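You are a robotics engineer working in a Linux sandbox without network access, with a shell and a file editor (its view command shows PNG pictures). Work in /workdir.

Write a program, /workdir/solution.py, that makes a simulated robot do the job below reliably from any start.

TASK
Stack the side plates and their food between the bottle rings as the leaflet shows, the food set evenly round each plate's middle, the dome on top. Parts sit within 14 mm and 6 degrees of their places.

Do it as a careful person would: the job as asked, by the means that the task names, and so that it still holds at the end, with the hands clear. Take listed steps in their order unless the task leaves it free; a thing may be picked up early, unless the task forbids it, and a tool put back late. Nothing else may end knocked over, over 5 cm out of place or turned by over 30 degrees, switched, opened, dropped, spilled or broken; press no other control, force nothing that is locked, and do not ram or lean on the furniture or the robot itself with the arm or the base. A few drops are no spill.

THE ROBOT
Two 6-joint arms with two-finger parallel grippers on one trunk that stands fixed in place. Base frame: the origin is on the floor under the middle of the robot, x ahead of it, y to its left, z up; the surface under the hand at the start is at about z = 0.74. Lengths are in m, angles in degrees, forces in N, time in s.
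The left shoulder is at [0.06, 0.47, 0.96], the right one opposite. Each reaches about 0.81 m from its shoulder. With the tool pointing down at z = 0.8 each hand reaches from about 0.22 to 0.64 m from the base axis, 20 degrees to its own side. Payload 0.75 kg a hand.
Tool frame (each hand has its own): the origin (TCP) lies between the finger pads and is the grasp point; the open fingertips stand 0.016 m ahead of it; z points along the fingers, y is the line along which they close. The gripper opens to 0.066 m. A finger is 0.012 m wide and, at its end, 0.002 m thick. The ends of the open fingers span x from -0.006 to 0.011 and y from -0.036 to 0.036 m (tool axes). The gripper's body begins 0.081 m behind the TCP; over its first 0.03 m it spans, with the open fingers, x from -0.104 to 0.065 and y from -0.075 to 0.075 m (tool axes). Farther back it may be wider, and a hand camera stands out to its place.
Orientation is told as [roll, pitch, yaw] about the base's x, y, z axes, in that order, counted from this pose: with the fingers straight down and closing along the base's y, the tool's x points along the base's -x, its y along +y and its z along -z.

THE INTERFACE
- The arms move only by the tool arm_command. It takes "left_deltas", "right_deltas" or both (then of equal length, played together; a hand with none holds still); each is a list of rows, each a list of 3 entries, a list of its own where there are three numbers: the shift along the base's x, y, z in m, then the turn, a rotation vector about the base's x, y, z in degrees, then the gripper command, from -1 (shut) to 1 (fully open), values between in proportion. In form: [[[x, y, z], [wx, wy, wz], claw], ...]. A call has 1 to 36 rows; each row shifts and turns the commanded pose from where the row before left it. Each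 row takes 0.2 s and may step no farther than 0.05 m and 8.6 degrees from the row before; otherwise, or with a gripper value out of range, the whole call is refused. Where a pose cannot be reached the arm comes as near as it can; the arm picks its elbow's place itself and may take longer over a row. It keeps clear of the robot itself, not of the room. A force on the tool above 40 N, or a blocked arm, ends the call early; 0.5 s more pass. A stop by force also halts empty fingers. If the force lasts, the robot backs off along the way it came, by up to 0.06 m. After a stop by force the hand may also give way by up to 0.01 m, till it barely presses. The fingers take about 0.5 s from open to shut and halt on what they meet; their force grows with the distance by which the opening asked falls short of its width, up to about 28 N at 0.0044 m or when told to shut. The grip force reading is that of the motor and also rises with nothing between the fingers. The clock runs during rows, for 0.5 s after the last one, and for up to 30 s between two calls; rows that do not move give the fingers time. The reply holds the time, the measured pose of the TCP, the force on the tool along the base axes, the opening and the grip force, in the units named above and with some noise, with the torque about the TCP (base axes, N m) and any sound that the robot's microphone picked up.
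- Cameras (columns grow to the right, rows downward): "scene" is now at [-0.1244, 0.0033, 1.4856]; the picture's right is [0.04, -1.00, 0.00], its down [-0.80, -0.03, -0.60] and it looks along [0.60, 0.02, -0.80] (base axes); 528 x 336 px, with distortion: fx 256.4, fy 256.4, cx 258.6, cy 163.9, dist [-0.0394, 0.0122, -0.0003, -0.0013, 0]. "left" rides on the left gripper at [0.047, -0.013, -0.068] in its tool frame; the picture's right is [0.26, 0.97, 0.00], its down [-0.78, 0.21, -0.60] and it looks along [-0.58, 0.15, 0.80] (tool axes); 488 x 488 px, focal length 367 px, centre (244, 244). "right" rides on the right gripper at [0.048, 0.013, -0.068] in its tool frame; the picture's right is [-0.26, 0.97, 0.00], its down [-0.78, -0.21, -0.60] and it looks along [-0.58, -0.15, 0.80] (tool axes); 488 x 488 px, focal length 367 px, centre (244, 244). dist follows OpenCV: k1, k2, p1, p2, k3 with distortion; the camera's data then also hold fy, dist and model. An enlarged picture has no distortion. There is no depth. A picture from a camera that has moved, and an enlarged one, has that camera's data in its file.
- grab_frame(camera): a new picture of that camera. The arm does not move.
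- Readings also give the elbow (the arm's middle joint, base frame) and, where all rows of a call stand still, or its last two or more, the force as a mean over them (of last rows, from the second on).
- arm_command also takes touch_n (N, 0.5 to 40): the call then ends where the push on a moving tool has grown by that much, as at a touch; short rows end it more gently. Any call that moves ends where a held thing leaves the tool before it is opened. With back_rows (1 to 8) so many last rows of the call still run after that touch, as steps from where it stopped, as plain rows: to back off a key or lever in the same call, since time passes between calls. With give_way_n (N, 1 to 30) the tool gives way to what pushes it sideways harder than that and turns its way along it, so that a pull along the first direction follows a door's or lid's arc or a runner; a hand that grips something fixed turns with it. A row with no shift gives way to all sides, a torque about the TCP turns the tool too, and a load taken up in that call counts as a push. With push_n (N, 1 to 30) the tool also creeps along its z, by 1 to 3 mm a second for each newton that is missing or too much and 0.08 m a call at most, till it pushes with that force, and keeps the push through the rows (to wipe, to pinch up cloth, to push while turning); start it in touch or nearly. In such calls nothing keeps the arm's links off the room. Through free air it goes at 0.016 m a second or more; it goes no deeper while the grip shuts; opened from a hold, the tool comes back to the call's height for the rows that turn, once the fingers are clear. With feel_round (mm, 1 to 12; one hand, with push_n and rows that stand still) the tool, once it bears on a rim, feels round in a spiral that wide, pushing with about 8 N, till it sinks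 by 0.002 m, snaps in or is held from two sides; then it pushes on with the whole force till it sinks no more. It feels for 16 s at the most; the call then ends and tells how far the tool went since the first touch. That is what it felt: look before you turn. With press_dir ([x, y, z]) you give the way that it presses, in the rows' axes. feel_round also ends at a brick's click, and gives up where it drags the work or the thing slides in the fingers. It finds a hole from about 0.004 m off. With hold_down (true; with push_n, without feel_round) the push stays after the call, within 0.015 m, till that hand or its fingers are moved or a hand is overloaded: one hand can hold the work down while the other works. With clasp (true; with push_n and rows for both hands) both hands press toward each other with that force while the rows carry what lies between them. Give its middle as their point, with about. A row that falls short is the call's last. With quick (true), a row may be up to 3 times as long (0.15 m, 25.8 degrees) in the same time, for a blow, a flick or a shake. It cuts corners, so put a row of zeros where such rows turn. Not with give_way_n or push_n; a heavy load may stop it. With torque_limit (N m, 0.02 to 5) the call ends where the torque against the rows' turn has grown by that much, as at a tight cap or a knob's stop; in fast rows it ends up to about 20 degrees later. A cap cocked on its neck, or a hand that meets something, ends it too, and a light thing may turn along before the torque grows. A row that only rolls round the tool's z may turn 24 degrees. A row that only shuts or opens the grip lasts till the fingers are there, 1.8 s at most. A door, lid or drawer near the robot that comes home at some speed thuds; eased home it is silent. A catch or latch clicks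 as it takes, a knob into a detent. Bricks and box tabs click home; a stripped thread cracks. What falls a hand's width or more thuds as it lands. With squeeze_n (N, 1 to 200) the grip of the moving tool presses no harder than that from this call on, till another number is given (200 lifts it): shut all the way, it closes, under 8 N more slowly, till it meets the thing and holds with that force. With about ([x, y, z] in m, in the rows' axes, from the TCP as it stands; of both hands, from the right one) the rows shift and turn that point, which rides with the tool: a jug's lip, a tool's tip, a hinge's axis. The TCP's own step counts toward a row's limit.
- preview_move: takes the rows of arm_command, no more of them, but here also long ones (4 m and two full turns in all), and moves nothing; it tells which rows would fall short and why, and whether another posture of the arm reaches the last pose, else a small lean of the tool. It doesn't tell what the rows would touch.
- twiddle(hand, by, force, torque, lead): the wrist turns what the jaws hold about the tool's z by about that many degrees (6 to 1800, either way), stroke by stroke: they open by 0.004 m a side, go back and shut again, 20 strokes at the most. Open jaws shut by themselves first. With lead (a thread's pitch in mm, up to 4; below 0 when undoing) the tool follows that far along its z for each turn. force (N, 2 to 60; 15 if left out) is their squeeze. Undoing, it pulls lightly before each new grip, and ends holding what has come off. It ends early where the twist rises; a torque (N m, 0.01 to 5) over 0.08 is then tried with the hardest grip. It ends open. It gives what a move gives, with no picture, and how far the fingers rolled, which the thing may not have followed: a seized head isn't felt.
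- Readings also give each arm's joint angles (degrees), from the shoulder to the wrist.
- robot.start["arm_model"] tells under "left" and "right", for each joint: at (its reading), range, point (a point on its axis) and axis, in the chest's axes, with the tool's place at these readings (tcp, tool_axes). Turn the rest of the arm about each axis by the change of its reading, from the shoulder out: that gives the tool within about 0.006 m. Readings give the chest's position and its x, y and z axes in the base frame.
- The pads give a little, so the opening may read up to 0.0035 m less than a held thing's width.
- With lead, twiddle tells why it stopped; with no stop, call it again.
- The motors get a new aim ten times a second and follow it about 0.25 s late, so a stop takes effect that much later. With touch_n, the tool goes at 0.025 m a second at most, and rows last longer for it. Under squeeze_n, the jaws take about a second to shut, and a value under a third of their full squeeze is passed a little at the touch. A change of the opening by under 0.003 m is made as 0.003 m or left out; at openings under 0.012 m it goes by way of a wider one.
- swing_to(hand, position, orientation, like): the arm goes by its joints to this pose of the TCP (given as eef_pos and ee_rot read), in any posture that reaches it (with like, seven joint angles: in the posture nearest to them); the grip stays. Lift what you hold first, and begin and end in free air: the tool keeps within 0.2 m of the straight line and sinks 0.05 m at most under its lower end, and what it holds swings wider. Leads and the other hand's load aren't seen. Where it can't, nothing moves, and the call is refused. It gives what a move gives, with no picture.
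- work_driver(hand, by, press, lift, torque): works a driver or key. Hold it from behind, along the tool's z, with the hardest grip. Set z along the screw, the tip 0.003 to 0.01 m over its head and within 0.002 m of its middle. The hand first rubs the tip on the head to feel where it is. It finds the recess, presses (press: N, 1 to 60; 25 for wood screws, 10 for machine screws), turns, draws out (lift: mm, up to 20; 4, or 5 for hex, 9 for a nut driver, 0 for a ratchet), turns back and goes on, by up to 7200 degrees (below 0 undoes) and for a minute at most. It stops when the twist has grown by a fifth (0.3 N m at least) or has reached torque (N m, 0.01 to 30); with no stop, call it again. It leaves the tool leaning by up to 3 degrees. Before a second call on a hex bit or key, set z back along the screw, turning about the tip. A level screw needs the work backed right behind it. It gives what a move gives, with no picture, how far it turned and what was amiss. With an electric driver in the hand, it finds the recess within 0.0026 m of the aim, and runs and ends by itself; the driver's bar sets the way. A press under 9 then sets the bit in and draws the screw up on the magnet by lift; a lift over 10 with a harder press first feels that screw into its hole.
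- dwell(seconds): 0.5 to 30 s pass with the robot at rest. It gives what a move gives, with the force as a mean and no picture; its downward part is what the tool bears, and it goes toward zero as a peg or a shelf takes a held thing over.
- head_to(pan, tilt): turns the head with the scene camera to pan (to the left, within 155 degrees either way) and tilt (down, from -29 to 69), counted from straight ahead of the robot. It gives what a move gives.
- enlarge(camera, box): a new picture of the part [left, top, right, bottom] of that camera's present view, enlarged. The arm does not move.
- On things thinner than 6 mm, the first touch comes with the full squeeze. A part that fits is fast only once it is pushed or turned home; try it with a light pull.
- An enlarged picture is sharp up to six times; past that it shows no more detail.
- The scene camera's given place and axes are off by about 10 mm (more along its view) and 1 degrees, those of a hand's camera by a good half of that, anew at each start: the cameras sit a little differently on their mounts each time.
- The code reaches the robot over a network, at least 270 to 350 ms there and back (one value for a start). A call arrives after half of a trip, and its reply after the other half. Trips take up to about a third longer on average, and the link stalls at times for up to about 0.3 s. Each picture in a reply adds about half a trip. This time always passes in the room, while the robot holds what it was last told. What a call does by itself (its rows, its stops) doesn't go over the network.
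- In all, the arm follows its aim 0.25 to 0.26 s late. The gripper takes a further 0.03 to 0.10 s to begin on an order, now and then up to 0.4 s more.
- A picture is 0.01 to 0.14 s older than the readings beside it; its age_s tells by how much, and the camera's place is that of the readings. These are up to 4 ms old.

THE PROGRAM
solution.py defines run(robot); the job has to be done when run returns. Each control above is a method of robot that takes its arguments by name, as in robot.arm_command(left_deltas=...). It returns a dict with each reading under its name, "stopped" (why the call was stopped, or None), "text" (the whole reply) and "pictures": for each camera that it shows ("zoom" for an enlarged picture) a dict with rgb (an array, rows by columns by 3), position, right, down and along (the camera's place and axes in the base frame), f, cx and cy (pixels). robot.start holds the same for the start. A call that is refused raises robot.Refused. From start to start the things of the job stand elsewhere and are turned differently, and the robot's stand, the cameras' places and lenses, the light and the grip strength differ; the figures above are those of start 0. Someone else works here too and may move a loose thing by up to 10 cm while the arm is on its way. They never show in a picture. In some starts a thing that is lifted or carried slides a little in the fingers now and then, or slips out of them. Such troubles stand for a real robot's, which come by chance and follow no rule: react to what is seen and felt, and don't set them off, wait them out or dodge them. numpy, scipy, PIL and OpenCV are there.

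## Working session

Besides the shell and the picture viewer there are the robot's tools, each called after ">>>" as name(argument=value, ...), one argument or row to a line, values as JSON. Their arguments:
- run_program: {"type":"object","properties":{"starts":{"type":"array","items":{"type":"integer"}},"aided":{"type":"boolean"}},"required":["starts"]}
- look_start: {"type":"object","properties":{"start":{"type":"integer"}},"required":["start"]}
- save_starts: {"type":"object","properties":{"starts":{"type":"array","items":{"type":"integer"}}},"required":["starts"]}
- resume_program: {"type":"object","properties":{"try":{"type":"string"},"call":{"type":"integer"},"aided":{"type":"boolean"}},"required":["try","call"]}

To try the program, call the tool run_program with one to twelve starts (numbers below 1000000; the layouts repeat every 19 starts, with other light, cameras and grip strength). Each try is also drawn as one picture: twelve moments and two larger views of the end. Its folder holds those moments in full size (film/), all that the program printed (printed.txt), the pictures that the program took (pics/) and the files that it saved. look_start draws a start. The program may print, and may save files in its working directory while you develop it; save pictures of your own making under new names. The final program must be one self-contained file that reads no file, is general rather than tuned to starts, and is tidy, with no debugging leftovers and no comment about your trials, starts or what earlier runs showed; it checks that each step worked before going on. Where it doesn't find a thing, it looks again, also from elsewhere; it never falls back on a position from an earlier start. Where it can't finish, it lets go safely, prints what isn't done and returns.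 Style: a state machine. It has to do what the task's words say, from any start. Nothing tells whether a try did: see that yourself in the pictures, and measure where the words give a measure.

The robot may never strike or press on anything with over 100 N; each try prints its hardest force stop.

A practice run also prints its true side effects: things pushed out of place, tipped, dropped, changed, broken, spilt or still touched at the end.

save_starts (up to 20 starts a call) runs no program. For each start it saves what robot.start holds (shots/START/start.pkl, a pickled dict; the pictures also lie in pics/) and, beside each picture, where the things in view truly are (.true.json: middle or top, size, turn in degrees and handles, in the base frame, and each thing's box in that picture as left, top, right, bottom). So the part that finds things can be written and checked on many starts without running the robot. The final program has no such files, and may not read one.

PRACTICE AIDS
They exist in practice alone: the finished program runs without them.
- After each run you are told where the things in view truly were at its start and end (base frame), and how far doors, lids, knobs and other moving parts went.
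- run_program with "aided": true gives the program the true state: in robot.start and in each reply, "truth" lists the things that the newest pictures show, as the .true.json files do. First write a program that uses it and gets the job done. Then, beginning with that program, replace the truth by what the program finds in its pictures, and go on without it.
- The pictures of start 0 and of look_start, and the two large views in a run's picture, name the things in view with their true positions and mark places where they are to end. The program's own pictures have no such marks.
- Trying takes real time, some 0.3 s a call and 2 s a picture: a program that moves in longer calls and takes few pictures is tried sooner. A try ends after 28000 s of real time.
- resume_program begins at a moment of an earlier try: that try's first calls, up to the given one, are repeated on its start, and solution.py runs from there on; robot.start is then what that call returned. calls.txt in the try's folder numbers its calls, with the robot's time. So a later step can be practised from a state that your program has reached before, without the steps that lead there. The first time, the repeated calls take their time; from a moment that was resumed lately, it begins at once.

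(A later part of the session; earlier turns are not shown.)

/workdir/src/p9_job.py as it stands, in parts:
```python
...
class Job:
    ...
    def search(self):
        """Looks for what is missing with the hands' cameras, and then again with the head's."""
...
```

```bash
cd /workdir; for s in 9 6 8 12 13; do echo == $s; grep -B2 -E '^[a-z_]+: ' runs/015_start$s/printed.txt | grep -v '^--' | sed 's/  */ /g; s/ \[[0-9]*s\]//' | cut -c1-150 | awk 'NR%3!=1' | head -16; done; head -12 runs/015_start4/printed.txt | cut -c1-200
```

```text
== 9
== 6
 head [-2.2 0.9 0.2 -0.2 -0.3 0. ]
calibrate: the left hand has no clear path
 36 c201 approach appl(-3 1 -1 y-1 t0/0) open 66.0 s0.72
approach: the navy plate seems to have been moved
 57 c290 approach bott(-5 2 0 y-0 t0/0) open 66.0 s0.90
approach: the apple piece seems to have been moved
 89 c429 approach pale(-4 2 -0 y0 t0/0) open 66.0 s0.92
approach: the navy plate seems to have been moved
110 c518 approach brow(-4 0 -0 y-0 t0/0) open 66.0 s0.88
approach: the pale blue plate seems to have been moved
== 8
 44 c237 approach bott(-6 0 0 y0 t0/0) open 66.0 s0.93
approach: the apple piece seems to have been moved
 73 c365 approach pale(-7 0 -0 y0 t0/0) open 65.4 s0.94
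approach: the navy plate seems to have been moved
 83 c406 approach pale(-7 0 -0 y0 t0/0) open 65.4 s0.94
approach: the apple piece seems to have been moved
132 c625 approach brow(-6 -1 -0 y-0 t0/0) open 66.0 s0.86
approach: the pale blue plate seems to have been moved
209 c969 approach brow(-7 -0 0 y1 t0/0) open 66.0 s0.80
approach: the pale blue plate seems to have been moved
== 12
 19 c132 approach appl(2 -1 -0 y-0 t0/0) open 66.0 s0.76
approach: the navy plate seems to have been moved
 32 c197 carry appl(0 -4 22 y3 t2/0) open 0.0 F[-1. -1. -0.]
carry: stopped in row 4 (right hand): the held thing left the tool; the commanded pose is now the measured one
 58 c312 approach bott(3 -2 0 y-1 t0/0) open 66.0 s0.92
approach: the dome seems to have been moved
126 c615 approach bott(2 -2 0 y0 t0/0) open 66.0 s0.92
approach: the apple piece seems to have been moved
192 c925 approach bott(-64 -22 0 y-0 t0/0) open 66.0 s0.13
approach: the bottle ring is not where it was seen
216 c1024 approach bott(2 -1 0 y-1 t0/0) open 66.0 s0.93
approach: the apple piece seems to have been moved
320 c1486 approach bott(2 -1 0 y0 t0/0) open 65.7 s0.92
approach: the apple piece seems to have been moved
383 c1779 approach bott(2 -1 -0 y1 t0/0) open 66.0 s0.94
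approach: the apple piece seems to have been moved
== 13
 14 c115 carry appl(7 -89 22 y3 t0/0) open 0.0 F[1. 0. 1.]
carry: stopped in row 7 (right hand): the held thing left the tool; the commanded pose is now the measured one
 37 c213 approach appl(3 -2 -1 y-1 t0/0) open 66.0 s0.73
approach: the navy plate seems to have been moved
471 c2161 grip bott(3 -5 0 y-1 t0/0) open 18.2 F[3. 2. 3.]
grip: something is in the way of the right hand
  0 c0   start    [0s]
  1 c6   calibrate n=14 pale(-10 9 0 y0 t0/0) navy(-11 7 0 y0 t0/0) patt(-10 5 -0 y0 t0/0) bott(-11 9 -0 y-1 t0/0) bott(-10 11 -0 y-0 t0/0) dome(-12 5 -0 y-0 t0/0) boar(-16 2 -0 y0 t0/0)
   left [ -0.8  -0.1  -0.    2.6  -0.4   1.7 -10.9   7.1  -1.2   0.    0.1  -0.1  -5.5  -2.6   6.6  -0.3  -0.1   0.3]
   right [ 0.1 -0.2  0.3  0.3 -0.3  1.1 -8.7  3.4 -0.3 -0.1 -0.1  0.  -0.6 -0.1 -2.4  0.1  0.2  0.2]
   head [-2.  -2.5  2.5  0.6 -0.2 -0.2] [17s]
calibrate: the right hand has no clear path
  2 c50  recover  [0s]
  3 c50  start    [0s]
  4 c53  calibrate n=14 pale(-9 11 0 y0 t0/0) navy(-9 9 0 y0 t0/0) patt(-8 7 -0 y0 t0/0) bott(-9 13 -0 y-0 t0/0) bott(-10 11 -0 y-0 t0/0) dome(-10 7 -0 y-0 t0/0) boar(-13 7 -0 y-0 t0/0)
   left [-0.7 -0.2  0.1  2.6 -0.5  1.7 -9.5  8.3 -1.2  0.   0.1 -0.1 -5.4 -2.7  6.3 -0.3 -0.1  0.3]
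   right [ 0.1  0.   0.4  0.3 -0.5  1.1 -7.9  5.1  0.1  0.  -0.2  0.  -1.1 -0.1 -3.2  0.1  0.3  0.2]
   head [-0.6 -1.   2.5  0.6 -0.2 -0.1] [17s]
```

```bash
cd /workdir; cat runs/015_start{9,6,8,12,13}/printed.txt | grep ' inspect ' | python3 -c "
import sys,re,collections,numpy as np
G=collections.defaultdict(list)
for l in sys.stdin:
    m=re.search(r'-> (\w+).* s(\d\.\d+) (REMOVED)?',l)
    if m: G[m[1]].append(float(m[2])*(-1 if m[3] else 1))
for k,v in G.items(): print(k,len(v),sorted(v)[:14],np.median(v))
"; grep -hE ' (lift|carry) +(navy|pale|patt)' runs/015_start{9,12}/printed.txt | sed 's/  */ /g; s/ F\[.*//' | head -36 | paste - - | cut -c1-150
```

```text
navy 47 [0.74, 0.75, 0.75, 0.76, 0.76, 0.77, 0.77, 0.77, 0.78, 0.79, 0.79, 0.79, 0.79, 0.79] 0.82
appl 149 [0.4, 0.48, 0.5, 0.51, 0.51, 0.53, 0.53, 0.53, 0.54, 0.56, 0.56, 0.57, 0.57, 0.58] 0.87
bott 40 [0.88, 0.9, 0.92, 0.92, 0.93, 0.93, 0.93, 0.93, 0.93, 0.93, 0.94, 0.94, 0.94, 0.94] 0.94
pale 21 [0.9, 0.9, 0.9, 0.9, 0.91, 0.91, 0.91, 0.92, 0.92, 0.92, 0.93, 0.93, 0.93, 0.93] 0.93
brow 8 [0.81, 0.81, 0.87, 0.89, 0.89, 0.89, 0.9, 0.91] 0.89
dome 1 [0.86] 0.86
 5 c72 lift navy(-3 1 3 y0 t5/6) open 5.9	 6 c75 carry navy(-2 2 1 y0 t3/3) open 6.2
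 85 c430 lift pale(-0 5 -2 y0 t5/5) open 5.9	 86 c433 carry pale(-1 3 -1 y0 t1/1) open 5.9
102 c504 lift pale(-2 2 1 y0 t5/6) open 5.3	103 c507 carry pale(-2 1 1 y0 t1/1) open 5.9
116 c572 lift pale(-3 2 3 y0 t8/8) open 5.6	117 c575 carry pale(-4 2 3 y0 t2/3) open 5.9
133 c649 lift pale(-3 1 2 y0 t6/7) open 5.3	134 c652 carry pale(-3 2 0 y0 t0/0) open 5.9
144 c700 lift pale(-0 0 0 y0 t4/5) open 5.0	145 c703 carry pale(-2 2 0 y0 t1/1) open 5.3
174 c841 lift pale(-4 2 2 y0 t5/5) open 4.8	175 c844 carry pale(-3 2 2 y0 t1/1) open 5.9
219 c1050 lift pale(-1 1 2 y0 t7/7) open 5.3	220 c1053 carry pale(-2 2 0 y0 t1/1) open 5.9
258 c1230 lift pale(-4 2 3 y0 t5/5) open 5.6	259 c1233 carry pale(-2 2 2 y0 t1/1) open 5.6
310 c1468 lift pale(-0 0 0 y0 t3/4) open 5.0	311 c1471 carry pale(-2 2 0 y0 t1/2) open 5.3
349 c1649 lift pale(-3 2 2 y0 t6/7) open 5.3	350 c1652 carry pale(-3 1 1 y0 t0/0) open 5.9
388 c1833 lift pale(-0 0 1 y0 t8/8) open 5.6	389 c1836 carry pale(-2 2 1 y0 t2/3) open 5.9
405 c1908 lift pale(-3 2 2 y0 t5/6) open 5.9	406 c1911 carry pale(-2 1 1 y0 t1/1) open 5.9
419 c1969 lift pale(-3 2 3 y0 t8/8) open 5.6	420 c1972 carry pale(-3 2 1 y0 t1/1) open 6.2
452 c2130 lift pale(-1 2 -1 y0 t7/7) open 5.3	453 c2133 carry pale(-1 0 -0 y0 t1/1) open 5.9
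463 c2183 lift pale(-3 1 3 y0 t7/7) open 5.3	464 c2186 carry pale(-3 2 1 y0 t1/1) open 5.9
505 c2376 lift pale(-2 2 0 y0 t6/7) open 5.3	506 c2379 carry pale(-2 0 1 y0 t0/0) open 5.9
 5 c73 lift navy(-2 -3 3 y0 t2/3) open 4.5	 6 c76 carry navy(-1 -0 3 y0 t1/1) open 4.5
```

```bash
cd /workdir && ls && wc -l src/* && cat build.sh
```

```text
build.sh
calfit.py
calreg.py
cases.pkl
e1.py
e2.py
e3.py
e4.py
e5.py
e6.py
e7.py
ed.py
explib.py
fing.py
grip.py
kin0.py
leaf.py
lib.py
mk.sh
mkcases.py
mont.py
montage.py
ov.py
pics
pr.sh
rp.py
runs
servo.py
shots
solution.py
src
src_014
start0
sv.py
t_ap.py
t_ap2.py
t_b.py
t_cal.py
t_cal4.py
t_ck.py
t_ck2.py
t_ck3.py
t_col.py
t_fl.py
t_h2.py
t_hold.py
t_in.py
t_plan.py
t_plan2.py
t_q.py
t_s2.py
t_shape0.py
t_shape1.py
t_shape2.py
t_shape3.py
t_slide.py
t_surv.py
t_sv.py
t_tv.py
t_x.py
t_z.py
trk.py
v
    89 src/dev.py
   134 src/p1_geometry.py
   150 src/p2_robot.py
   156 src/p3_shapes.py
   301 src/p4_vision.py
   411 src/p5_survey.py
   234 src/p6_body.py
   115 src/p7_calibration.py
   221 src/p8_planner.py
   463 src/p9_job.py
  2274 total
#!/bin/bash
cd /workdir; cat src/p*.py > solution.py; [ -n "$1" ] && { cat src/dev.py; echo "$2"; } >> solution.py; python3 -c "compile(open('solution.py').read(),'s','exec')"; wc -l solution.py
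```

```bash
cd /workdir && cat src/p9*
```

```text
# ---------------------------------------------------------------- the job

RING_HEIGHT = 0.06
STOREY = PLATE_FLOOR + RING_HEIGHT
PLACE_TOLERANCE, TURN_TOLERANCE = 14 * MM, 6 * DEG
MOST_MOVES, MOST_TRIES, MOST_INSPECTIONS, MOST_SEARCHES, MOST_MISHAPS = 70, 10, 60, 4, 25
STRAY_REACH = 0.12
DROPS = {0: 0.0, 2 * MM: 2.0, 4 * MM: 5.0, 7 * MM: 9.0}


@dataclass(eq=False)
class Place:
    """A place in the leaflet's stack: `radius` and `bearing` count from its plate's middle."""
    shape: Shape
    storey: int
    radius: float = 0.0
    bearing: float = 0.0
    yaw: float = 0.0
    tries: int = 0
    filled: bool = False

    def goal(self, middle):
        support = TABLE_Z + self.storey * STOREY + PLATE_FLOOR * (self.shape not in PLATES)
        spot = middle[:2] + self.radius * np.array([np.cos(self.bearing), np.sin(self.bearing)])
        return level_pose(self.shape, spot, self.yaw, support)

    def misfit(self, thing, goal):
        """How far a thing is off this place, as a share of what the task allows."""
        off = distance(thing, Thing(self.shape, goal)) / PLACE_TOLERANCE
        turned = tilt(thing.pose) if self.shape is not PEPPER else 0
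        if self.shape.symmetry:
            period = 2 * np.pi / self.shape.symmetry
            turned = np.hypot(turned, wrapped(heading(thing.pose) - self.yaw, period))
        return max(off / (3 if self.shape is NAVY else 1), turned / TURN_TOLERANCE)

    def allowance(self):
        """The misfit that is let pass: little at first, more where setting it right fails."""
        return 0.9 if self.filled else min(0.4 + 0.1 * self.tries, 0.85)


def leaflet():
    def round_the_middle(shape, storey, radius, bearings, yaw):
        return [Place(shape, storey, radius, bearing * DEG, (bearing + yaw) * DEG)
                for bearing in bearings]

    return [Place(NAVY, 0), *round_the_middle(APPLE, 0, 0.030, (330, 90, 210), 90), Place(RING, 0),
            Place(BLUE, 1), *round_the_middle(BROWNIE, 1, 0.023, (0, 180), 90), Place(RING, 1),
            Place(PATTERNED, 2), *round_the_middle(PEPPER, 2, 0.021, (0, 180), -90), Place(DOME, 2)]


class State(enum.Enum):
    START = enum.auto()
    CALIBRATE = enum.auto()
    SURVEY = enum.auto()
    DECIDE = enum.auto()
    INSPECT = enum.auto()
    SEARCH = enum.auto()
    APPROACH = enum.auto()
    GRIP = enum.auto()
    LIFT = enum.auto()
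    CARRY = enum.auto()
    SET_DOWN = enum.auto()
    CHECK = enum.auto()
    RECOVER = enum.auto()
    FINISH = enum.auto()
    DONE = enum.auto()


class Job:
    """The state machine. Each state is the method of its name, and gives the next state."""

    def __init__(self, robot):
        self.body = Body(robot)
        self.scene = Scene()
        self.places = leaflet()
        self.site = None
        self.place = None
        self.move = None
        self.holding = False
        self.moves = self.inspections = self.searches = self.mishaps = 0
        self.trouble = None

    def run(self):
        state = State.START
        while state is not State.DONE:
            try:
                state = getattr(self, state.name.lower())()
            except (Mishap, self.body.robot.Refused) as mishap:
                print(f'{state.name.lower()}: {mishap}')
                self.mishaps += 1
                self.trouble = mishap
                state = State.DONE if state is State.FINISH else State.RECOVER

    # ---- shared steps

    def ground(self):
        if self.scene.table is None:
            return Ground(np.zeros(MAP_SHAPE, np.float32)).blanketed()
        return self.scene.ground(self.move.thing if self.holding else None)

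    def park(self):
        for arm in self.body.arms:
            rest = pose([0.29, 0.36 * arm.side, 1.16], DOWN)
            if deviation(arm.tool, rest) > 0.04:
                self.body.travel(arm, rest, self.ground().blanketed(),
                                 margins=(0.05, 0.024, 0.012, 0.004))
            if not arm.in_step:
                self.body.take_step(arm)
            if arm.claw < 1:
                self.body.grip(arm, FULL_OPENING)

    def table_view(self):
        tiles = [square_grid(0.25, 0.25, 1.15 * X, 0.9 * Y) + [0.53, y, TABLE_Z]
                 for y in (0.52, -0.52, 0)]
        if self.site is not None:
            tiles.append(circle(0.1, TABLE_Z) + np.r_[self.site, 0])
            tiles[-1][::2, 2] += 2.5 * STOREY
        pictures = [self.body.overview] + [self.body.scene_picture(tile) for tile in tiles]
        return self.body.hide_arms(top_view(pictures, self.body.head), 4)

    def first_look(self):
        """Forgets all, and finds the table and the things anew."""
        view = self.table_view()
        self.scene = Scene()
        self.scene.table = map_table(view)
        for thing in self.scene.discover(view):
            thing.doubtful = not is_sure(thing) or is_toppled(thing)
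        self.scene.table = map_table(view, self.scene.things)
        return view

    def close_views(self, frame):
        """Views of the moved thing at this pose, from its hand's camera and from the head."""
        points = apply(frame, self.move.thing.shape.skin[::9])
        return [self.body.hand_view(self.move.arm), self.body.scene_view(points)]

    def views_from_sides(self, arm, point, count):
        ground, views = self.ground().blanketed(), []
        for tool in vantages(arm, point, ground, count, 600 + self.inspections + self.searches):
            self.body.travel(arm, tool, ground, margins=(0.05, 0.024))
            views.append(self.body.hand_view(arm))
        return views

    def measure_hold(self):
        """Checks that the thing is still in the hand, and finds how it lies there."""
        move, shape = self.move, self.move.thing.shape
        views = self.close_views(move.arm.tool @ inverse(move.hold))
        if not move.is_held():
            raise Mishap(f'the {shape.name} is no longer between the fingers')
        if shape in PLATES:
            move.allow_for_droop()
        squash = move.arm.opening + MM / 2 if shape is BROWNIE else move.width
        move.thing.place(fit_in_hand(shape, move.arm.tool, move.hold, squash / move.width, views))
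        move.hold = inverse(move.thing.pose) @ move.arm.tool

    def release_plan(self, goal):
        """The cost, tool pose and opening with which the thing, as it is held, is let go there."""
        move, ground, plans = self.move, self.ground(), []
        for drop, price in DROPS.items():
            cost, frames, openings = rate_holds(move.arm, move.thing.shape, raised(goal, drop), ground,
                                                RELEASE_SPARES, move.hold[None], [move.width])
            plans.append((cost[0] + price, frames[0] @ move.hold, openings[0]))
        return min(plans, key=lambda plan: plan[0])

    def next_place(self):
        """The first place that is not filled, its goal pose, and the things that are stacked."""
        stacked, middle = [], self.site
        for _, group in itertools.groupby(self.places, lambda place: (place.shape, place.storey)):
            empty = []
            for place in group:
                goal = place.goal(self.site if place.shape in PLATES else middle)
                fitting = [thing for thing in self.scene.of(place.shape)
                           if place.misfit(thing, goal) < place.allowance()]
                place.filled = bool(fitting)
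                stacked += fitting[:1]
                empty += [] if fitting else [(place, goal)]
            if empty:
                return *empty[0], stacked
            if place.shape in PLATES:
                middle = stacked[-1].centre
            if place.shape is NAVY:
                self.site = middle[:2]
        return None, None, stacked

    def tasks(self, goal, loose):
        """Lists of (thing, goal) to choose from, the more welcome list first.

        What lies astray on the stack comes first, from the top down.
        """
        wanted = [thing for thing in loose if thing.shape is self.place.shape]
        strays = [thing for thing in loose if reach_toward(thing, self.site) < 0.08]
        if not strays or self.place.shape is NAVY:
            return [[(thing, goal) for thing in wanted]]
        tops = {thing: thing.skin()[:, 2].max() for thing in strays}
        upper = [thing for thing in strays if tops[thing] > max(tops.values()) - 0.01]
        room = apply(goal, self.place.shape.skin)
        fitting = [thing for thing in upper if thing in wanted
                   and self.scene.table.bearing(set(strays) - {thing}).gap(room, 0) > 0]
        return [[(thing, goal) for thing in fitting], [(thing, None) for thing in upper]]

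    def best_move(self, tasks, without=(), keep_clear=()):
        """The best move of the first list that has one, as if the things `without` were gone."""
        for choice in tasks:
            plans = [plan_move(self.body.arms, thing, goal, self.scene.ground(thing, *without),
                               [self.site, *keep_clear])
                     for thing, goal in choice
                     if not any(bears(thing, other) for other in self.scene.besides(thing, *without))]
            if any(plans):
                return min(filter(None, plans), key=lambda plan: plan.cost)
        return None

    def clearing_move(self, tasks, loose):
        """A move that sets aside a thing for which none of the tasks can be done."""
        blocked = [thing for thing, _ in tasks[-1]]
        points = [thing.centre for thing in blocked] + [self.site]
        near = sorted((thing for thing in loose if thing not in blocked),
                      key=lambda thing: min(reach_toward(thing, point) for point in points))
        for count in range(1, min(len(near), 6) + 1):
            if self.best_move(tasks, near[:count]):
                return self.best_move([[(thing, None)] for thing in near[count - 1::-1]], (), points)
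        return None

    def give_up(self, trouble):
        self.trouble = trouble
        return State.FINISH

    # ---- states

    def start(self):
        self.park()
        self.body.face_table(0, 48)
        return State.CALIBRATE

    def calibrate(self):
        view = self.first_look()
        landmarks = [thing for thing in self.scene.things
                     if thing.shape in LANDMARKS and is_sure(thing)]
        if len(landmarks) < 3:
            raise Mishap('too few things show on the table')
        for thing in landmarks:
            thing.place(level_pose(thing.shape, thing.centre, heading(thing.pose), TABLE_Z))
        pairs = [(view, thing) for thing in landmarks]
        adjust(pairs, {self.body.head: Head.SPREAD, **dict.fromkeys(landmarks, LEVEL)}, 8 * MM)
        for arm in self.body.arms:
            pairs += calibrate_arm(self.body, arm, landmarks, self.ground())
            self.park()
        adjust_all(self.body, pairs)
        self.body.calibrated = True
        self.first_look()
        return State.DECIDE

    def survey(self):
        """With the hands out of the way, checks what is believed and looks for what is missing."""
        self.park()
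        view = self.table_view()
        self.scene.check(view)
        for thing in self.scene.discover(view):
            thing.doubtful = thing.shape is not BOARD
        return State.DECIDE

    def decide(self):
        scene = self.scene
        self.move = None
        if scene.doubtful():
            return State.INSPECT
        if scene.lacking():
            return State.SEARCH
        if not self.places[0].filled:
            self.site = choose_site(self.body.arms, scene.things, scene.table)
        self.place, goal, stacked = self.next_place()
        if self.place is None:
            return State.FINISH
        if self.moves == MOST_MOVES or self.place.tries == MOST_TRIES:
            return self.give_up(f'the {self.place.shape.name} does not stay in its place')
        loose = scene.besides(*stacked, *scene.of(BOARD))
        tasks = self.tasks(goal, loose)
        self.move = self.best_move(tasks)
        if not self.move:
            for thing, _ in tasks[-1]:
                thing.doubtful = not thing.seen_close
            if scene.doubtful():
                return State.INSPECT
            self.move = self.clearing_move(tasks, loose)
        if not self.move:
            return self.give_up(f'no hand can bring the {self.place.shape.name} to its place')
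        self.moves += 1
        return State.APPROACH

    def inspect(self):
        """Looks from several sides at a thing that is in doubt, and for it round about."""
        scene = self.scene
        thing = min(scene.doubtful(), key=lambda thing: (thing.shape in FOOD, thing.centre[2]))
        self.inspections += 1
        if self.inspections > MOST_INSPECTIONS:
            return self.give_up(f'the {thing.shape.name} cannot be made out')
        views = [self.body.scene_view(thing.centre + circle(STRAY_REACH + thing.shape.radius, 0))]
        for arm in sorted(self.body.arms, key=lambda arm: -arm.side * thing.centre[1]):
            if len(views) < 3:
                views += self.views_from_sides(arm, thing.centre, 3)
                self.park()
        if not scene.measure(thing, views, STRAY_REACH):
            if scene.shows(thing, views) > 0.3:
                scene.things.remove(thing)
                scene.mirages.append(thing)
            thing.doubtful, thing.seen_close = False, True
        return State.SURVEY

    def search(self):
        """Looks for what is missing with the hands' cameras, and then again with the head's."""
        scene = self.scene
        self.searches += 1
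        if self.searches > MOST_SEARCHES:
            return self.give_up('not found: ' + ', '.join(shape.name for shape in scene.lacking()))
        scene.mirages.clear()
        for arm in self.body.arms:
            for x, y in itertools.product((0.36, 0.58), (0.1, 0.35, 0.6)):
                point = np.array([x, y * arm.side, TABLE_Z])
                for view in self.views_from_sides(arm, point, 1) if scene.lacking() else []:
                    for thing in scene.discover(view):
                        thing.doubtful = True
                        if not is_sure(thing):
                            scene.things.remove(thing)
            self.park()
        return State.SURVEY

    def approach(self):
        """Hovers over the thing and looks, till it lies where the grasp was planned for."""
        body, scene, arm, thing = self.body, self.scene, self.move.arm, self.move.thing
        for _ in range(4):
            hover = backed(self.move.start @ self.move.hold, HOVER)
            body.travel(arm, hover, scene.ground())
            body.settle(arm, hover, 3 * MM)
            before = thing.pose
            if not scene.measure(thing, self.close_views(before)):
                raise Mishap(f'the {thing.shape.name} is not where it was seen')
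            change = twist_between(before, thing.pose)
            self.move.start = thing.pose @ inverse(before) @ self.move.start
            if np.linalg.norm(change[:3]) < 4 * MM and np.linalg.norm(change[3:]) < 6 * DEG:
                scene.check(self.table_view(), thing)
                for other in scene.doubtful():
                    raise Mishap(f'the {other.shape.name} seems to have been moved')
                return State.GRIP
            plan = plan_transfer(arm, thing, self.move.goal, scene.ground(thing))
            if not np.isfinite(plan.cost):
                break
            self.move = plan
        raise Mishap(f'there is no sure grasp on the {thing.shape.name}')

    def grip(self):
        body, move, arm = self.body, self.move, self.move.arm
        grasp = move.start @ move.hold
        body.grip(arm, move.opening)
        body.settle(arm, backed(grasp, 0.035), 2 * MM)
        body.descend(arm, grasp)
        move.hold = inverse(move.start) @ arm.tool
        body.grip(arm, 0, squeeze_n=HANDLING[move.thing.shape].squeeze)
        if not move.is_held():
            raise Mishap(f'the fingers did not close on the {move.thing.shape.name}')
        move.width = max(move.width, arm.opening)
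        self.holding = True
        return State.LIFT

    def lift(self):
        arm = self.move.arm
        self.body.slide(arm, raised(arm.tool, 0.03))
        self.measure_hold()
        return State.CARRY

    def carry(self):
        """Brings the thing over its goal, and looks there how it lies in the hand."""
        body, move, arm = self.body, self.move, self.move.arm
        for _ in range(4):
            cost, tool, _ = self.release_plan(move.goal)
            if not np.isfinite(cost):
                break
            hover = raised(tool, 0.035)
            body.travel(arm, hover, self.ground(), move.load(), HANDLING[move.thing.shape].pace)
            body.settle(arm, hover, 2.5 * MM)
            self.measure_hold()
            cost, corrected, _ = self.release_plan(move.goal)
            change = twist_between(tool, corrected)
            if np.isfinite(cost) and np.abs(change / np.r_[[6 * MM] * 3, [5 * DEG] * 3]).max() < 1:
                return State.SET_DOWN
        raise Mishap(f'the {move.thing.shape.name} cannot be set down as it is held')

    def set_down(self):
        body, move, arm = self.body, self.move, self.move.arm
        _, tool, opening = self.release_plan(move.goal)
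        body.settle(arm, raised(tool, 0.028), 2.5 * MM)
        body.descend(arm, raised(tool, 5 * MM))
        body.slide(arm, raised(tool, -0.5 * MM), free=False)
        body.grip(arm, opening)
        self.holding = False
        self.place.tries += move.thing.shape is self.place.shape
        move.thing.place(arm.tool @ inverse(move.hold))
        move.thing.doubtful, move.thing.usual_misfit = True, 0.0
        body.slide(arm, backed(arm.tool, HOVER), free=False)
        return State.CHECK

    def check(self):
        """Measures where the thing, and all that lies by it, has come to rest."""
        scene, moved = self.scene, self.move.thing
        self.body.grip(self.move.arm, FULL_OPENING)
        views = self.close_views(moved.pose)
        scene.measure(moved, views)
        for thing in scene.besides(moved, *scene.of(BOARD)):
            if distance(thing, moved) < 0.08 and scene.shows(thing, views[:1]) > 0.8:
                scene.measure(thing, views)
        scene.mirages.clear()
        self.move = None
        return State.SURVEY

    def recover(self):
        """Gets the hand clear; what it still holds goes down on the nearest free spot."""
        if self.mishaps > MOST_MISHAPS:
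            return State.FINISH
        if self.holding and self.move.is_held() and self.move.rescues < 2:
            return self.rescue()
        self.let_go()
        return State.SURVEY if self.body.calibrated else State.START

    def rescue(self):
        move = self.move
        move.rescues += 1
        self.body.slide(move.arm, raised(move.arm.tool, 0.01), free=False)
        self.measure_hold()
        spots = free_spots(move.thing.shape, self.ground(), [self.site], [move.arm.shoulder], 6)
        move.goal = min(spots + [move.start], key=lambda spot: self.release_plan(spot)[0])
        return State.CARRY

    def let_go(self):
        """Opens the hand, as low down as it can be, and draws it back."""
        move, self.move = self.move, None
        if move is None:
            return
        arm, thing = move.arm, move.thing
        arm.failed_grasps.append(move.start @ move.hold)
        if self.holding:
            self.holding = False
            ground, frame = self.scene.ground(thing), arm.tool @ inverse(move.hold)
            fall = np.clip(ground.gap(apply(frame, thing.shape.skin), 0), 0, frame[2, 3] - TABLE_Z)
            thing.place(raised(frame, -fall))
            thing.doubtful = True
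            if move.is_held():
                room = ground.gap(apply(arm.tool, tool_skin(arm.opening)), 2 * MM)
                self.body.slide(arm, raised(arm.tool, -max(min(fall, room) - 3 * MM, 0)), free=False)
        self.body.grip(arm, max(arm.opening, move.width + 12 * MM))
        self.body.slide(arm, backed(arm.tool, HOVER), free=False)

    def finish(self):
        left = [place.shape.name for place in self.places if not place.filled]
        if left:
            print(f'Not done ({self.trouble}). Still to be stacked: {", ".join(left)}.')
        else:
            print('The stack is complete.')
        self.let_go()
        self.park()
        return State.DONE


def run(robot):
    Job(robot).run()
```

```bash
cd /workdir && cat src/p1* src/p2* src/p3*
```

```text
"""Builds the leaflet's plate stack: plates, food, bottle rings and the dome.

Things are found by fitting their outlines to the pictures. The same fit calibrates the
cameras and the soft arms. A state machine then moves one part at a time, looking before
each grasp and each release, and checking afterwards where the part has come to rest.
Lengths are in metres, angles in radians, and a pose is a 4 x 4 matrix in the base frame.
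"""
import copy
import enum
import itertools
from dataclasses import dataclass, field

import cv2
import numpy as np
from scipy.spatial.transform import Rotation

cv2.setNumThreads(1)

MM = 1e-3
DEG = np.pi / 180
TABLE_Z = 0.74
X, Y, Z = np.eye(3)
DOWN = np.diag([-1.0, 1.0, -1.0])


# ---------------------------------------------------------------- geometry

def rotation(vector):
    return cv2.Rodrigues(np.asarray(vector, float))[0]


def pose(position=(0, 0, 0), axes=np.eye(3)):
    matrix = np.eye(4)
    matrix[:3, :3] = axes
    matrix[:3, 3] = position
    return matrix


def turn(vector):
    return pose(axes=rotation(vector))


def inverse(frame):
    return np.linalg.inv(frame)


def apply(frame, points):
    """The points as placed by one frame, or by each of an array of frames."""
    return points @ np.swapaxes(frame[..., :3, :3], -1, -2) + frame[..., None, :3, 3]


def nudged(frame, twist):
    """The frame shifted by twist[:3] and turned about its own origin by twist[3:]."""
    return pose(frame[:3, 3] + twist[:3], rotation(twist[3:]) @ frame[:3, :3])


def shifted(frame, shift):
    return pose(shift) @ frame


def twist_between(start, end):
    spin = Rotation.from_matrix(end[:3, :3] @ start[:3, :3].T).as_rotvec()
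    return np.r_[end[:3, 3] - start[:3, 3], spin]


def deviation(frame, goal):
    """The greater of the shift between two poses and of their turn on a lever of 0.1 m."""
    twist = twist_between(frame, goal)
    return max(np.linalg.norm(twist[:3]), 0.1 * np.linalg.norm(twist[3:]))


def twist_about(point, axes=np.eye(3)):
    """Maps a twist about a point, in the given axes, to one about the base frame's origin."""
    matrix = np.kron(np.eye(2), axes)
    matrix[:3, 3:] = np.cross(point, axes.T).T
    return matrix


def heading(frame):
    return np.arctan2(frame[1, 0], frame[0, 0])


def tilt(frame):
    return np.arccos(np.clip(frame[2, 2], -1, 1))


def wrapped(angle, period=2 * np.pi):
    return (angle + period / 2) % period - period / 2


def unit(vectors):
    return vectors / (np.linalg.norm(vectors, axis=-1, keepdims=True) + 1e-12)


def span(limit, step):
    count = int(limit / step + 1e-6)
    return np.arange(-count, count + 1) * step


def square_grid(limit, step, first=X, second=Y):
    a, b = np.meshgrid(span(limit, step), span(limit, step))
    return np.outer(a, first) + np.outer(b, second)


def spaced(path, step):
    """Evenly spaced points on a polyline, and the index of the segment that each lies on."""
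    run = np.r_[0, np.cumsum(np.linalg.norm(np.diff(path, axis=0), axis=1))]
    at = np.arange(step / 2, run[-1], step)
    points = np.column_stack([np.interp(at, run, axis) for axis in path.T])
    return points, np.searchsorted(run, at) - 1


def rounded_box(half_x, half_y, corner, z):
    """A closed level outline, anticlockwise from above; a circle if all three sizes agree."""
    quarters = []
    for index, (sx, sy) in enumerate([(1, 1), (-1, 1), (-1, -1), (1, -1)]):
        angle = (index + np.linspace(0, 1, 46)) * np.pi / 2
        quarters.append(np.c_[sx * (half_x - corner) + corner * np.cos(angle),
                              sy * (half_y - corner) + corner * np.sin(angle), np.full(46, z)])
    return np.vstack(quarters + [quarters[0][:1]])


def circle(radius, z):
    return rounded_box(radius, radius, radius, z)


def loft(outlines, step):
    """Points on the skin that joins successive outlines with equally many corners."""
    points = []
    for lower, upper in zip(outlines[:-1], outlines[1:]):
        count = int(np.linalg.norm(upper - lower, axis=1).max() / step) + 2
        points += [spaced(lower + share * (upper - lower), step)[0]
                   for share in np.linspace(0, 1, count)]
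    return np.vstack(points)


# ---------------------------------------------------------------- the robot's model

UPPER_ARM = np.array([0.0596, 0.0, 0.3])
FOREARM = 0.3
WRIST_TO_TCP = 0.1997
LINK_RADIUS = 0.042
FULL_OPENING = 0.066
JOINT_LOW = np.array([-170, -100, 20, -170, 8, -172]) * DEG
JOINT_HIGH = np.array([170, 67, 165, 170, 122, 172]) * DEG
JOINT_PLAY = np.array([0.25, 0.65, 0.25, 0.05, 0.05, 0.25]) * DEG


def slab(z, x_from, x_to, y_from, y_to):
    corners = [(x_from, y_from), (x_to, y_from), (x_to, y_to), (x_from, y_to), (x_from, y_from)]
    return np.array([(x, y, z) for x, y in corners]) * MM


FINGERTIP = [slab(16, -4, 9, 0, 2.5), slab(0, -9, 12.5, 0, 8), slab(-20, -15, 17, 0, 17)]
FINGER_ROOT = [FINGERTIP[-1], slab(-52, -27, 32, 0, 29), slab(-75, -27, 32, 0, 29)]
GRIPPER_BODY = [[slab(-75, -24, 32, -75, 75), slab(-105, -24, 32, -75, 75)],
                [slab(-68, 44, 66, -28, 28), slab(-100, 30, 66, -28, 28)],
                [slab(-95, -104, -20, -28, 28), slab(-148, -104, -20, -28, 28)],
                [slab(-105, -40, 40, -45, 45), slab(-235, -40, 40, -45, 45)]]


def both_fingers(points, opening):
    outward = points + Y * opening / 2
    return [outward, outward * [1, -1, 1]]


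class Head:
    """The scene camera, with the error of the pose that it reports."""

    SPREAD = np.r_[[8 * MM] * 3, [0.8 * DEG] * 3]

    def __init__(self):
        self.offset = np.zeros(6)

    def camera(self, view):
        return nudged(view.told, self.offset)

    def jacobian(self, view):
        return twist_about(view.told[:3, 3])


class Arm:
    """One arm: its kinematics, and the errors between its readings and where it truly is."""

    JOINTS, BASE, MOUNT = slice(0, 6), slice(6, 12), slice(12, 18)
    SPREAD = np.r_[[1.5 * DEG] * 6, [4 * MM] * 3, [0.5 * DEG] * 3,
                   5 * MM, 4 * MM, 7 * MM, [0.6 * DEG] * 3]

    def __init__(self, name, side):
        self.name = name
        self.side = side
        self.shoulder = np.array([0.06, 0.47 * side, 0.96])
        self.offset = np.zeros(18)
        self.joints = None
        self.opening = FULL_OPENING
        self.mount = None
        self.claw = 1.0
        self.aim = None
        self.in_step = False
        self.sag = np.zeros(6)
        self.play = np.zeros(6)
        self.failed_grasps = []

    def chain(self, joints):
        """Points on the joints' axes, those axes, and the tool's pose, as the robot reckons."""
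        frame, points, axes = pose(self.shoulder), [], []
        links = [0 * Z, UPPER_ARM, FOREARM * Z, 0 * Z, 0 * Z, WRIST_TO_TCP * Z]
        for angle, axis, link in zip(joints, [Z, Y, Y, Z, Y, Z], links):
            points.append(frame[:3, 3])
            axes.append(frame[:3, :3] @ axis)
            frame = frame @ turn(angle * axis) @ pose(link)
        return np.array(points), np.array(axes), frame

    def reading(self, joints):
        return self.chain(joints)[2]

    def solve(self, tools):
        """Joint angles for one or many tool poses as the robot reckons; NaN out of reach."""
        wrist = tools[..., :3, 3] - WRIST_TO_TCP * tools[..., :3, 2] - self.shoulder
        pan = np.arctan2(wrist[..., 1], wrist[..., 0])
        upper, crook = np.linalg.norm(UPPER_ARM), np.arctan2(UPPER_ARM[0], UPPER_ARM[2])
        cosine = ((wrist ** 2).sum(-1) - upper ** 2 - FOREARM ** 2) / (2 * upper * FOREARM)
        bend = np.arccos(np.where(np.abs(cosine) < 1, cosine, np.nan))
        lift = (np.arctan2(np.hypot(wrist[..., 0], wrist[..., 1]), wrist[..., 2])
                - np.arctan2(FOREARM * np.sin(bend), upper + FOREARM * np.cos(bend)))
        slope = lift + bend
        ahead = np.stack([np.sin(slope) * np.cos(pan), np.sin(slope) * np.sin(pan),
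                          np.cos(slope)], -1)
        aside = np.stack([-np.sin(pan), np.cos(pan), 0 * pan], -1)
        hand = np.stack([np.cross(aside, ahead), aside, ahead], -2) @ tools[..., :3, :3]
        return np.stack([pan, lift - crook, bend + crook,
                         np.arctan2(hand[..., 1, 2], hand[..., 0, 2]),
                         np.arccos(np.clip(hand[..., 2, 2], -1, 1)),
                         np.arctan2(hand[..., 2, 1], -hand[..., 2, 0])], -1)

    def refine(self, reading):
        """Makes the joint readings finer by the tool's pose as the robot reckons it."""
        joints = self.solve(reading)
        if np.abs(joints - self.joints).max() < 2 * DEG:
            self.joints = joints

    def base_error(self):
        return nudged(pose(self.shoulder), self.offset[self.BASE]) @ pose(-self.shoulder)

    def tool_at(self, joints):
        """Where the tool truly is at these joint readings."""
        return self.base_error() @ self.reading(joints + self.offset[self.JOINTS])

    @property
    def tool(self):
        return self.tool_at(self.joints)

    def joints_for(self, tools):
        """The joint readings at which the tool truly has these poses."""
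        return self.solve(inverse(self.base_error()) @ tools) - self.offset[self.JOINTS]

    def camera(self, view):
        """The hand camera's true pose; in the tool's frame for a view without joint angles."""
        mounted = nudged(view.told, self.offset[self.MOUNT])
        return mounted if view.joints is None else self.tool_at(view.joints) @ mounted

    def slope(self, joints, mount):
        """How the hand's camera moves with each of the offsets."""
        columns, tool = np.zeros((6, 18)), np.eye(4)
        if joints is not None:
            points, axes, tool = self.chain(joints + self.offset[self.JOINTS])
            columns[:, self.JOINTS] = np.c_[np.cross(points, axes), axes].T
            columns[:, self.BASE] = twist_about(self.shoulder)
        columns[:, self.MOUNT] = twist_about((tool @ mount)[:3, 3], tool[:3, :3])
        return columns

    def jacobian(self, view):
        return self.slope(view.joints, view.told)

    def blocks(self):
        """Convex sets of points that together enclose the arm as it stands."""
        parts = [np.vstack(part) for part in GRIPPER_BODY]
        parts += both_fingers(np.vstack(FINGERTIP + FINGER_ROOT[:2]), self.opening)
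        parts += both_fingers(np.vstack(FINGER_ROOT[1:]), self.opening)
        tool = self.tool
        shoulder, elbow, wrist = self.chain(self.joints)[0][1:4]
        ball = LINK_RADIUS * unit(np.array(list(itertools.product((-1, 0, 1), repeat=3))))
        links = [np.vstack([a + ball, b + ball]) for a, b in [(shoulder, elbow), (elbow, wrist)]]
        return [apply(tool, part) for part in parts] + links


# ---------------------------------------------------------------- the things' shapes

@dataclass
class Rim:
    """A curve that shows as an edge, where all the faces with these `normals` are in sight."""
    cue: str
    points: np.ndarray
    tangents: np.ndarray
    normals: list


def rim(cue, path, step=6 * MM, normals=()):
    points, segments = spaced(path, step)
    return Rim(cue, points, unit(np.diff(path, axis=0))[segments],
               [np.broadcast_to(each, path.shape)[segments] for each in normals])


@dataclass
class Hull:
    """A convex body whose silhouette shows as an edge; cut faces lack the `peel`'s normals."""
    cue: str
    points: np.ndarray
    peel: np.ndarray = None


@dataclass(eq=False, repr=False)
class Shape:
    """What is known of a kind of thing, in a frame at its middle with z up when it rests.

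    `topples` are the turns to the other ways in which it can lie. It is clear below `opaque`.
    """
    name: str
    skin: np.ndarray
    symmetry: int
    rims: list = field(default_factory=list)
    hull: Hull = None
    topples: tuple = ()
    opaque: float = -1.0

    def __post_init__(self):
        self.rest = -self.skin[:, 2].min()
        self.radius = np.hypot(self.skin[:, 0], self.skin[:, 1]).max()


PLATE_FLOOR = 0.006
BOARD_HEIGHT = 0.010


def bottle_outline(z, scale=1.0):
    return rounded_box(0.0643 * scale, 0.0643 * scale, 0.035 * scale, z)


def plate_shape(name):
    floor = PLATE_FLOOR - 0.010
    profile = [(0.001, floor), (0.082, floor), (0.092, 0.010), (0.0955, 0.010), (0.084, -0.010),
               (0.05, -0.010)]
    skin = loft([circle(r, z) for r, z in profile], 2 * MM)
    return Shape(name, skin, 0, [rim('cool', circle(0.0955, 0.0095))])


def ring_shape():
    skin = loft([bottle_outline(-0.03), bottle_outline(0.03)], 2 * MM)
    rims = [rim('line', bottle_outline(z)) for z in (-0.029, 0.029)]
    return Shape('bottle ring', skin, 4, rims, opaque=1.0)


def dome_shape():
    outlines = [bottle_outline(-0.052), bottle_outline(-0.018), bottle_outline(0.006, 0.8),
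                circle(0.0205, 0.032), circle(0.0205, 0.052), circle(0.001, 0.052)]
    rims = [rim('line', bottle_outline(-0.051)), rim('cool', circle(0.0205, 0.0515), 4 * MM)]
    return Shape('dome', loft(outlines, 2 * MM), 4, rims, opaque=0.032)


def board_shape():
    outlines = [rounded_box(0.13, 0.0625, 0.002, z) for z in (-0.005, 0.005)]
    skin = loft(outlines + [rounded_box(0.069, 0.0015, 0.001, 0.005)], 2 * MM)
    return Shape('board', skin, 2, [rim('light', outlines[1], 8 * MM)])


def apple_shape():
    """A wedge that lies on one cut face, with its peel toward +y."""
    core, wedge = np.array([0, -15.2, -13.5]) * MM, 69 * DEG
    angle = np.linspace(0, np.pi, 21)
    crease = np.c_[np.r_[25, 28.2 * np.cos(angle), -25], np.r_[2, 9 + 20 * np.sin(angle), 2],
                   np.zeros(23)] * MM
    outward = unit((crease - 9 * MM * Y) * [1, 2, 0])
    turns = [rotation(part * X) for part in np.linspace(0, wedge, 9)]
    arcs, peel = [core + crease @ each.T for each in turns], [outward @ each.T for each in turns]
    skin = loft([arcs[0] * X + core] + arcs + [arcs[-1] * X + core], 1.5 * MM)
    rims = [rim('yellow', arcs[0], 3 * MM, [peel[0], -Z]),
            rim('yellow', arcs[-1][::-1], 3 * MM, [peel[-1][::-1], turns[-1] @ Z])]
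    return Shape('apple piece', skin, 1, rims, Hull('yellow', np.vstack(arcs), np.vstack(peel)),
                 (-(np.pi + wedge) / 2 * X,))


def brownie_shape():
    outlines = [rounded_box(0.0225 - inset, 0.017 - inset, 0.002, z)[::8]
                for inset, z in [(0.001, -0.013), (0, -0.0115), (0, 0.0115), (0.001, 0.013)]]
    lids = [outlines[end] * [0.3, 0.02, 1] for end in (0, -1)]
    return Shape('brownie', loft(lids[:1] + outlines + lids[1:], 1.5 * MM), 2, [],
                 Hull('brown', np.vstack(outlines)), (np.pi / 2 * X, np.pi / 2 * Y))


def pepper_shape():
    """A flattened cone with its stalk toward +x."""
    angle = np.linspace(0, 2 * np.pi, 25)
    profile = [(-30, 2.6), (-27, 6.4), (-14, 10.5), (0, 13), (13.4, 13.6), (18.6, 12), (21.8, 8),
               (22, 2.5), (30, 2)]
    hoops = [np.c_[np.full(25, x), wide * np.cos(angle),
                   0.08 * x + 0.83 * wide * np.sin(angle)] * MM for x, wide in profile]
    return Shape('pepper', loft(hoops, 1.5 * MM), 1, [], Hull('red', np.vstack(hoops[:-2])))


def finger_shape():
    edge = np.array([[17.1, 56.3, -30], [8.7, 33.2, 15.7], [-3.5, 33.2, 15.7], [-3.5, 34.2, 15.7],
                     [-14.1, 36.4, -20]]) * MM
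    paths = [edge, edge[::-1] * [1, -1, 1]]
    return Shape('open fingers', edge, 1, [rim('dark', path, 3 * MM) for path in paths])


NAVY, BLUE, PATTERNED = PLATES = [plate_shape(colour + ' plate')
                                  for colour in ('navy', 'pale blue', 'patterned')]
APPLE, BROWNIE, PEPPER = FOOD = [apple_shape(), brownie_shape(), pepper_shape()]
RING, DOME, BOARD, FINGERS = ring_shape(), dome_shape(), board_shape(), finger_shape()


class Thing:
    """A thing and its believed pose: a first guess, and a fitted offset in the pivot's frame."""

    def __init__(self, shape, frame, pivot=None):
        self.shape = shape
        self.place(frame, pivot)
        self.score = self.visible = self.merit = 0.0
        self.doubtful = self.seen_close = False
        self.usual_misfit = 0.0

    def place(self, frame, pivot=None):
        self.pivot = pose(frame[:3, 3]) if pivot is None else pivot
        self.guess = inverse(self.pivot) @ frame
        self.offset = np.zeros(6)

    @property
    def pose(self):
        return self.pivot @ nudged(np.eye(4), self.offset) @ self.guess

    @property
    def centre(self):
        return self.pose[:3, 3]

    def skin(self, stride=1):
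        return apply(self.pose, self.shape.skin[::stride])

    def jacobian(self, view):
        return twist_about((self.pivot @ pose(self.offset[:3]))[:3, 3], self.pivot[:3, :3])
```

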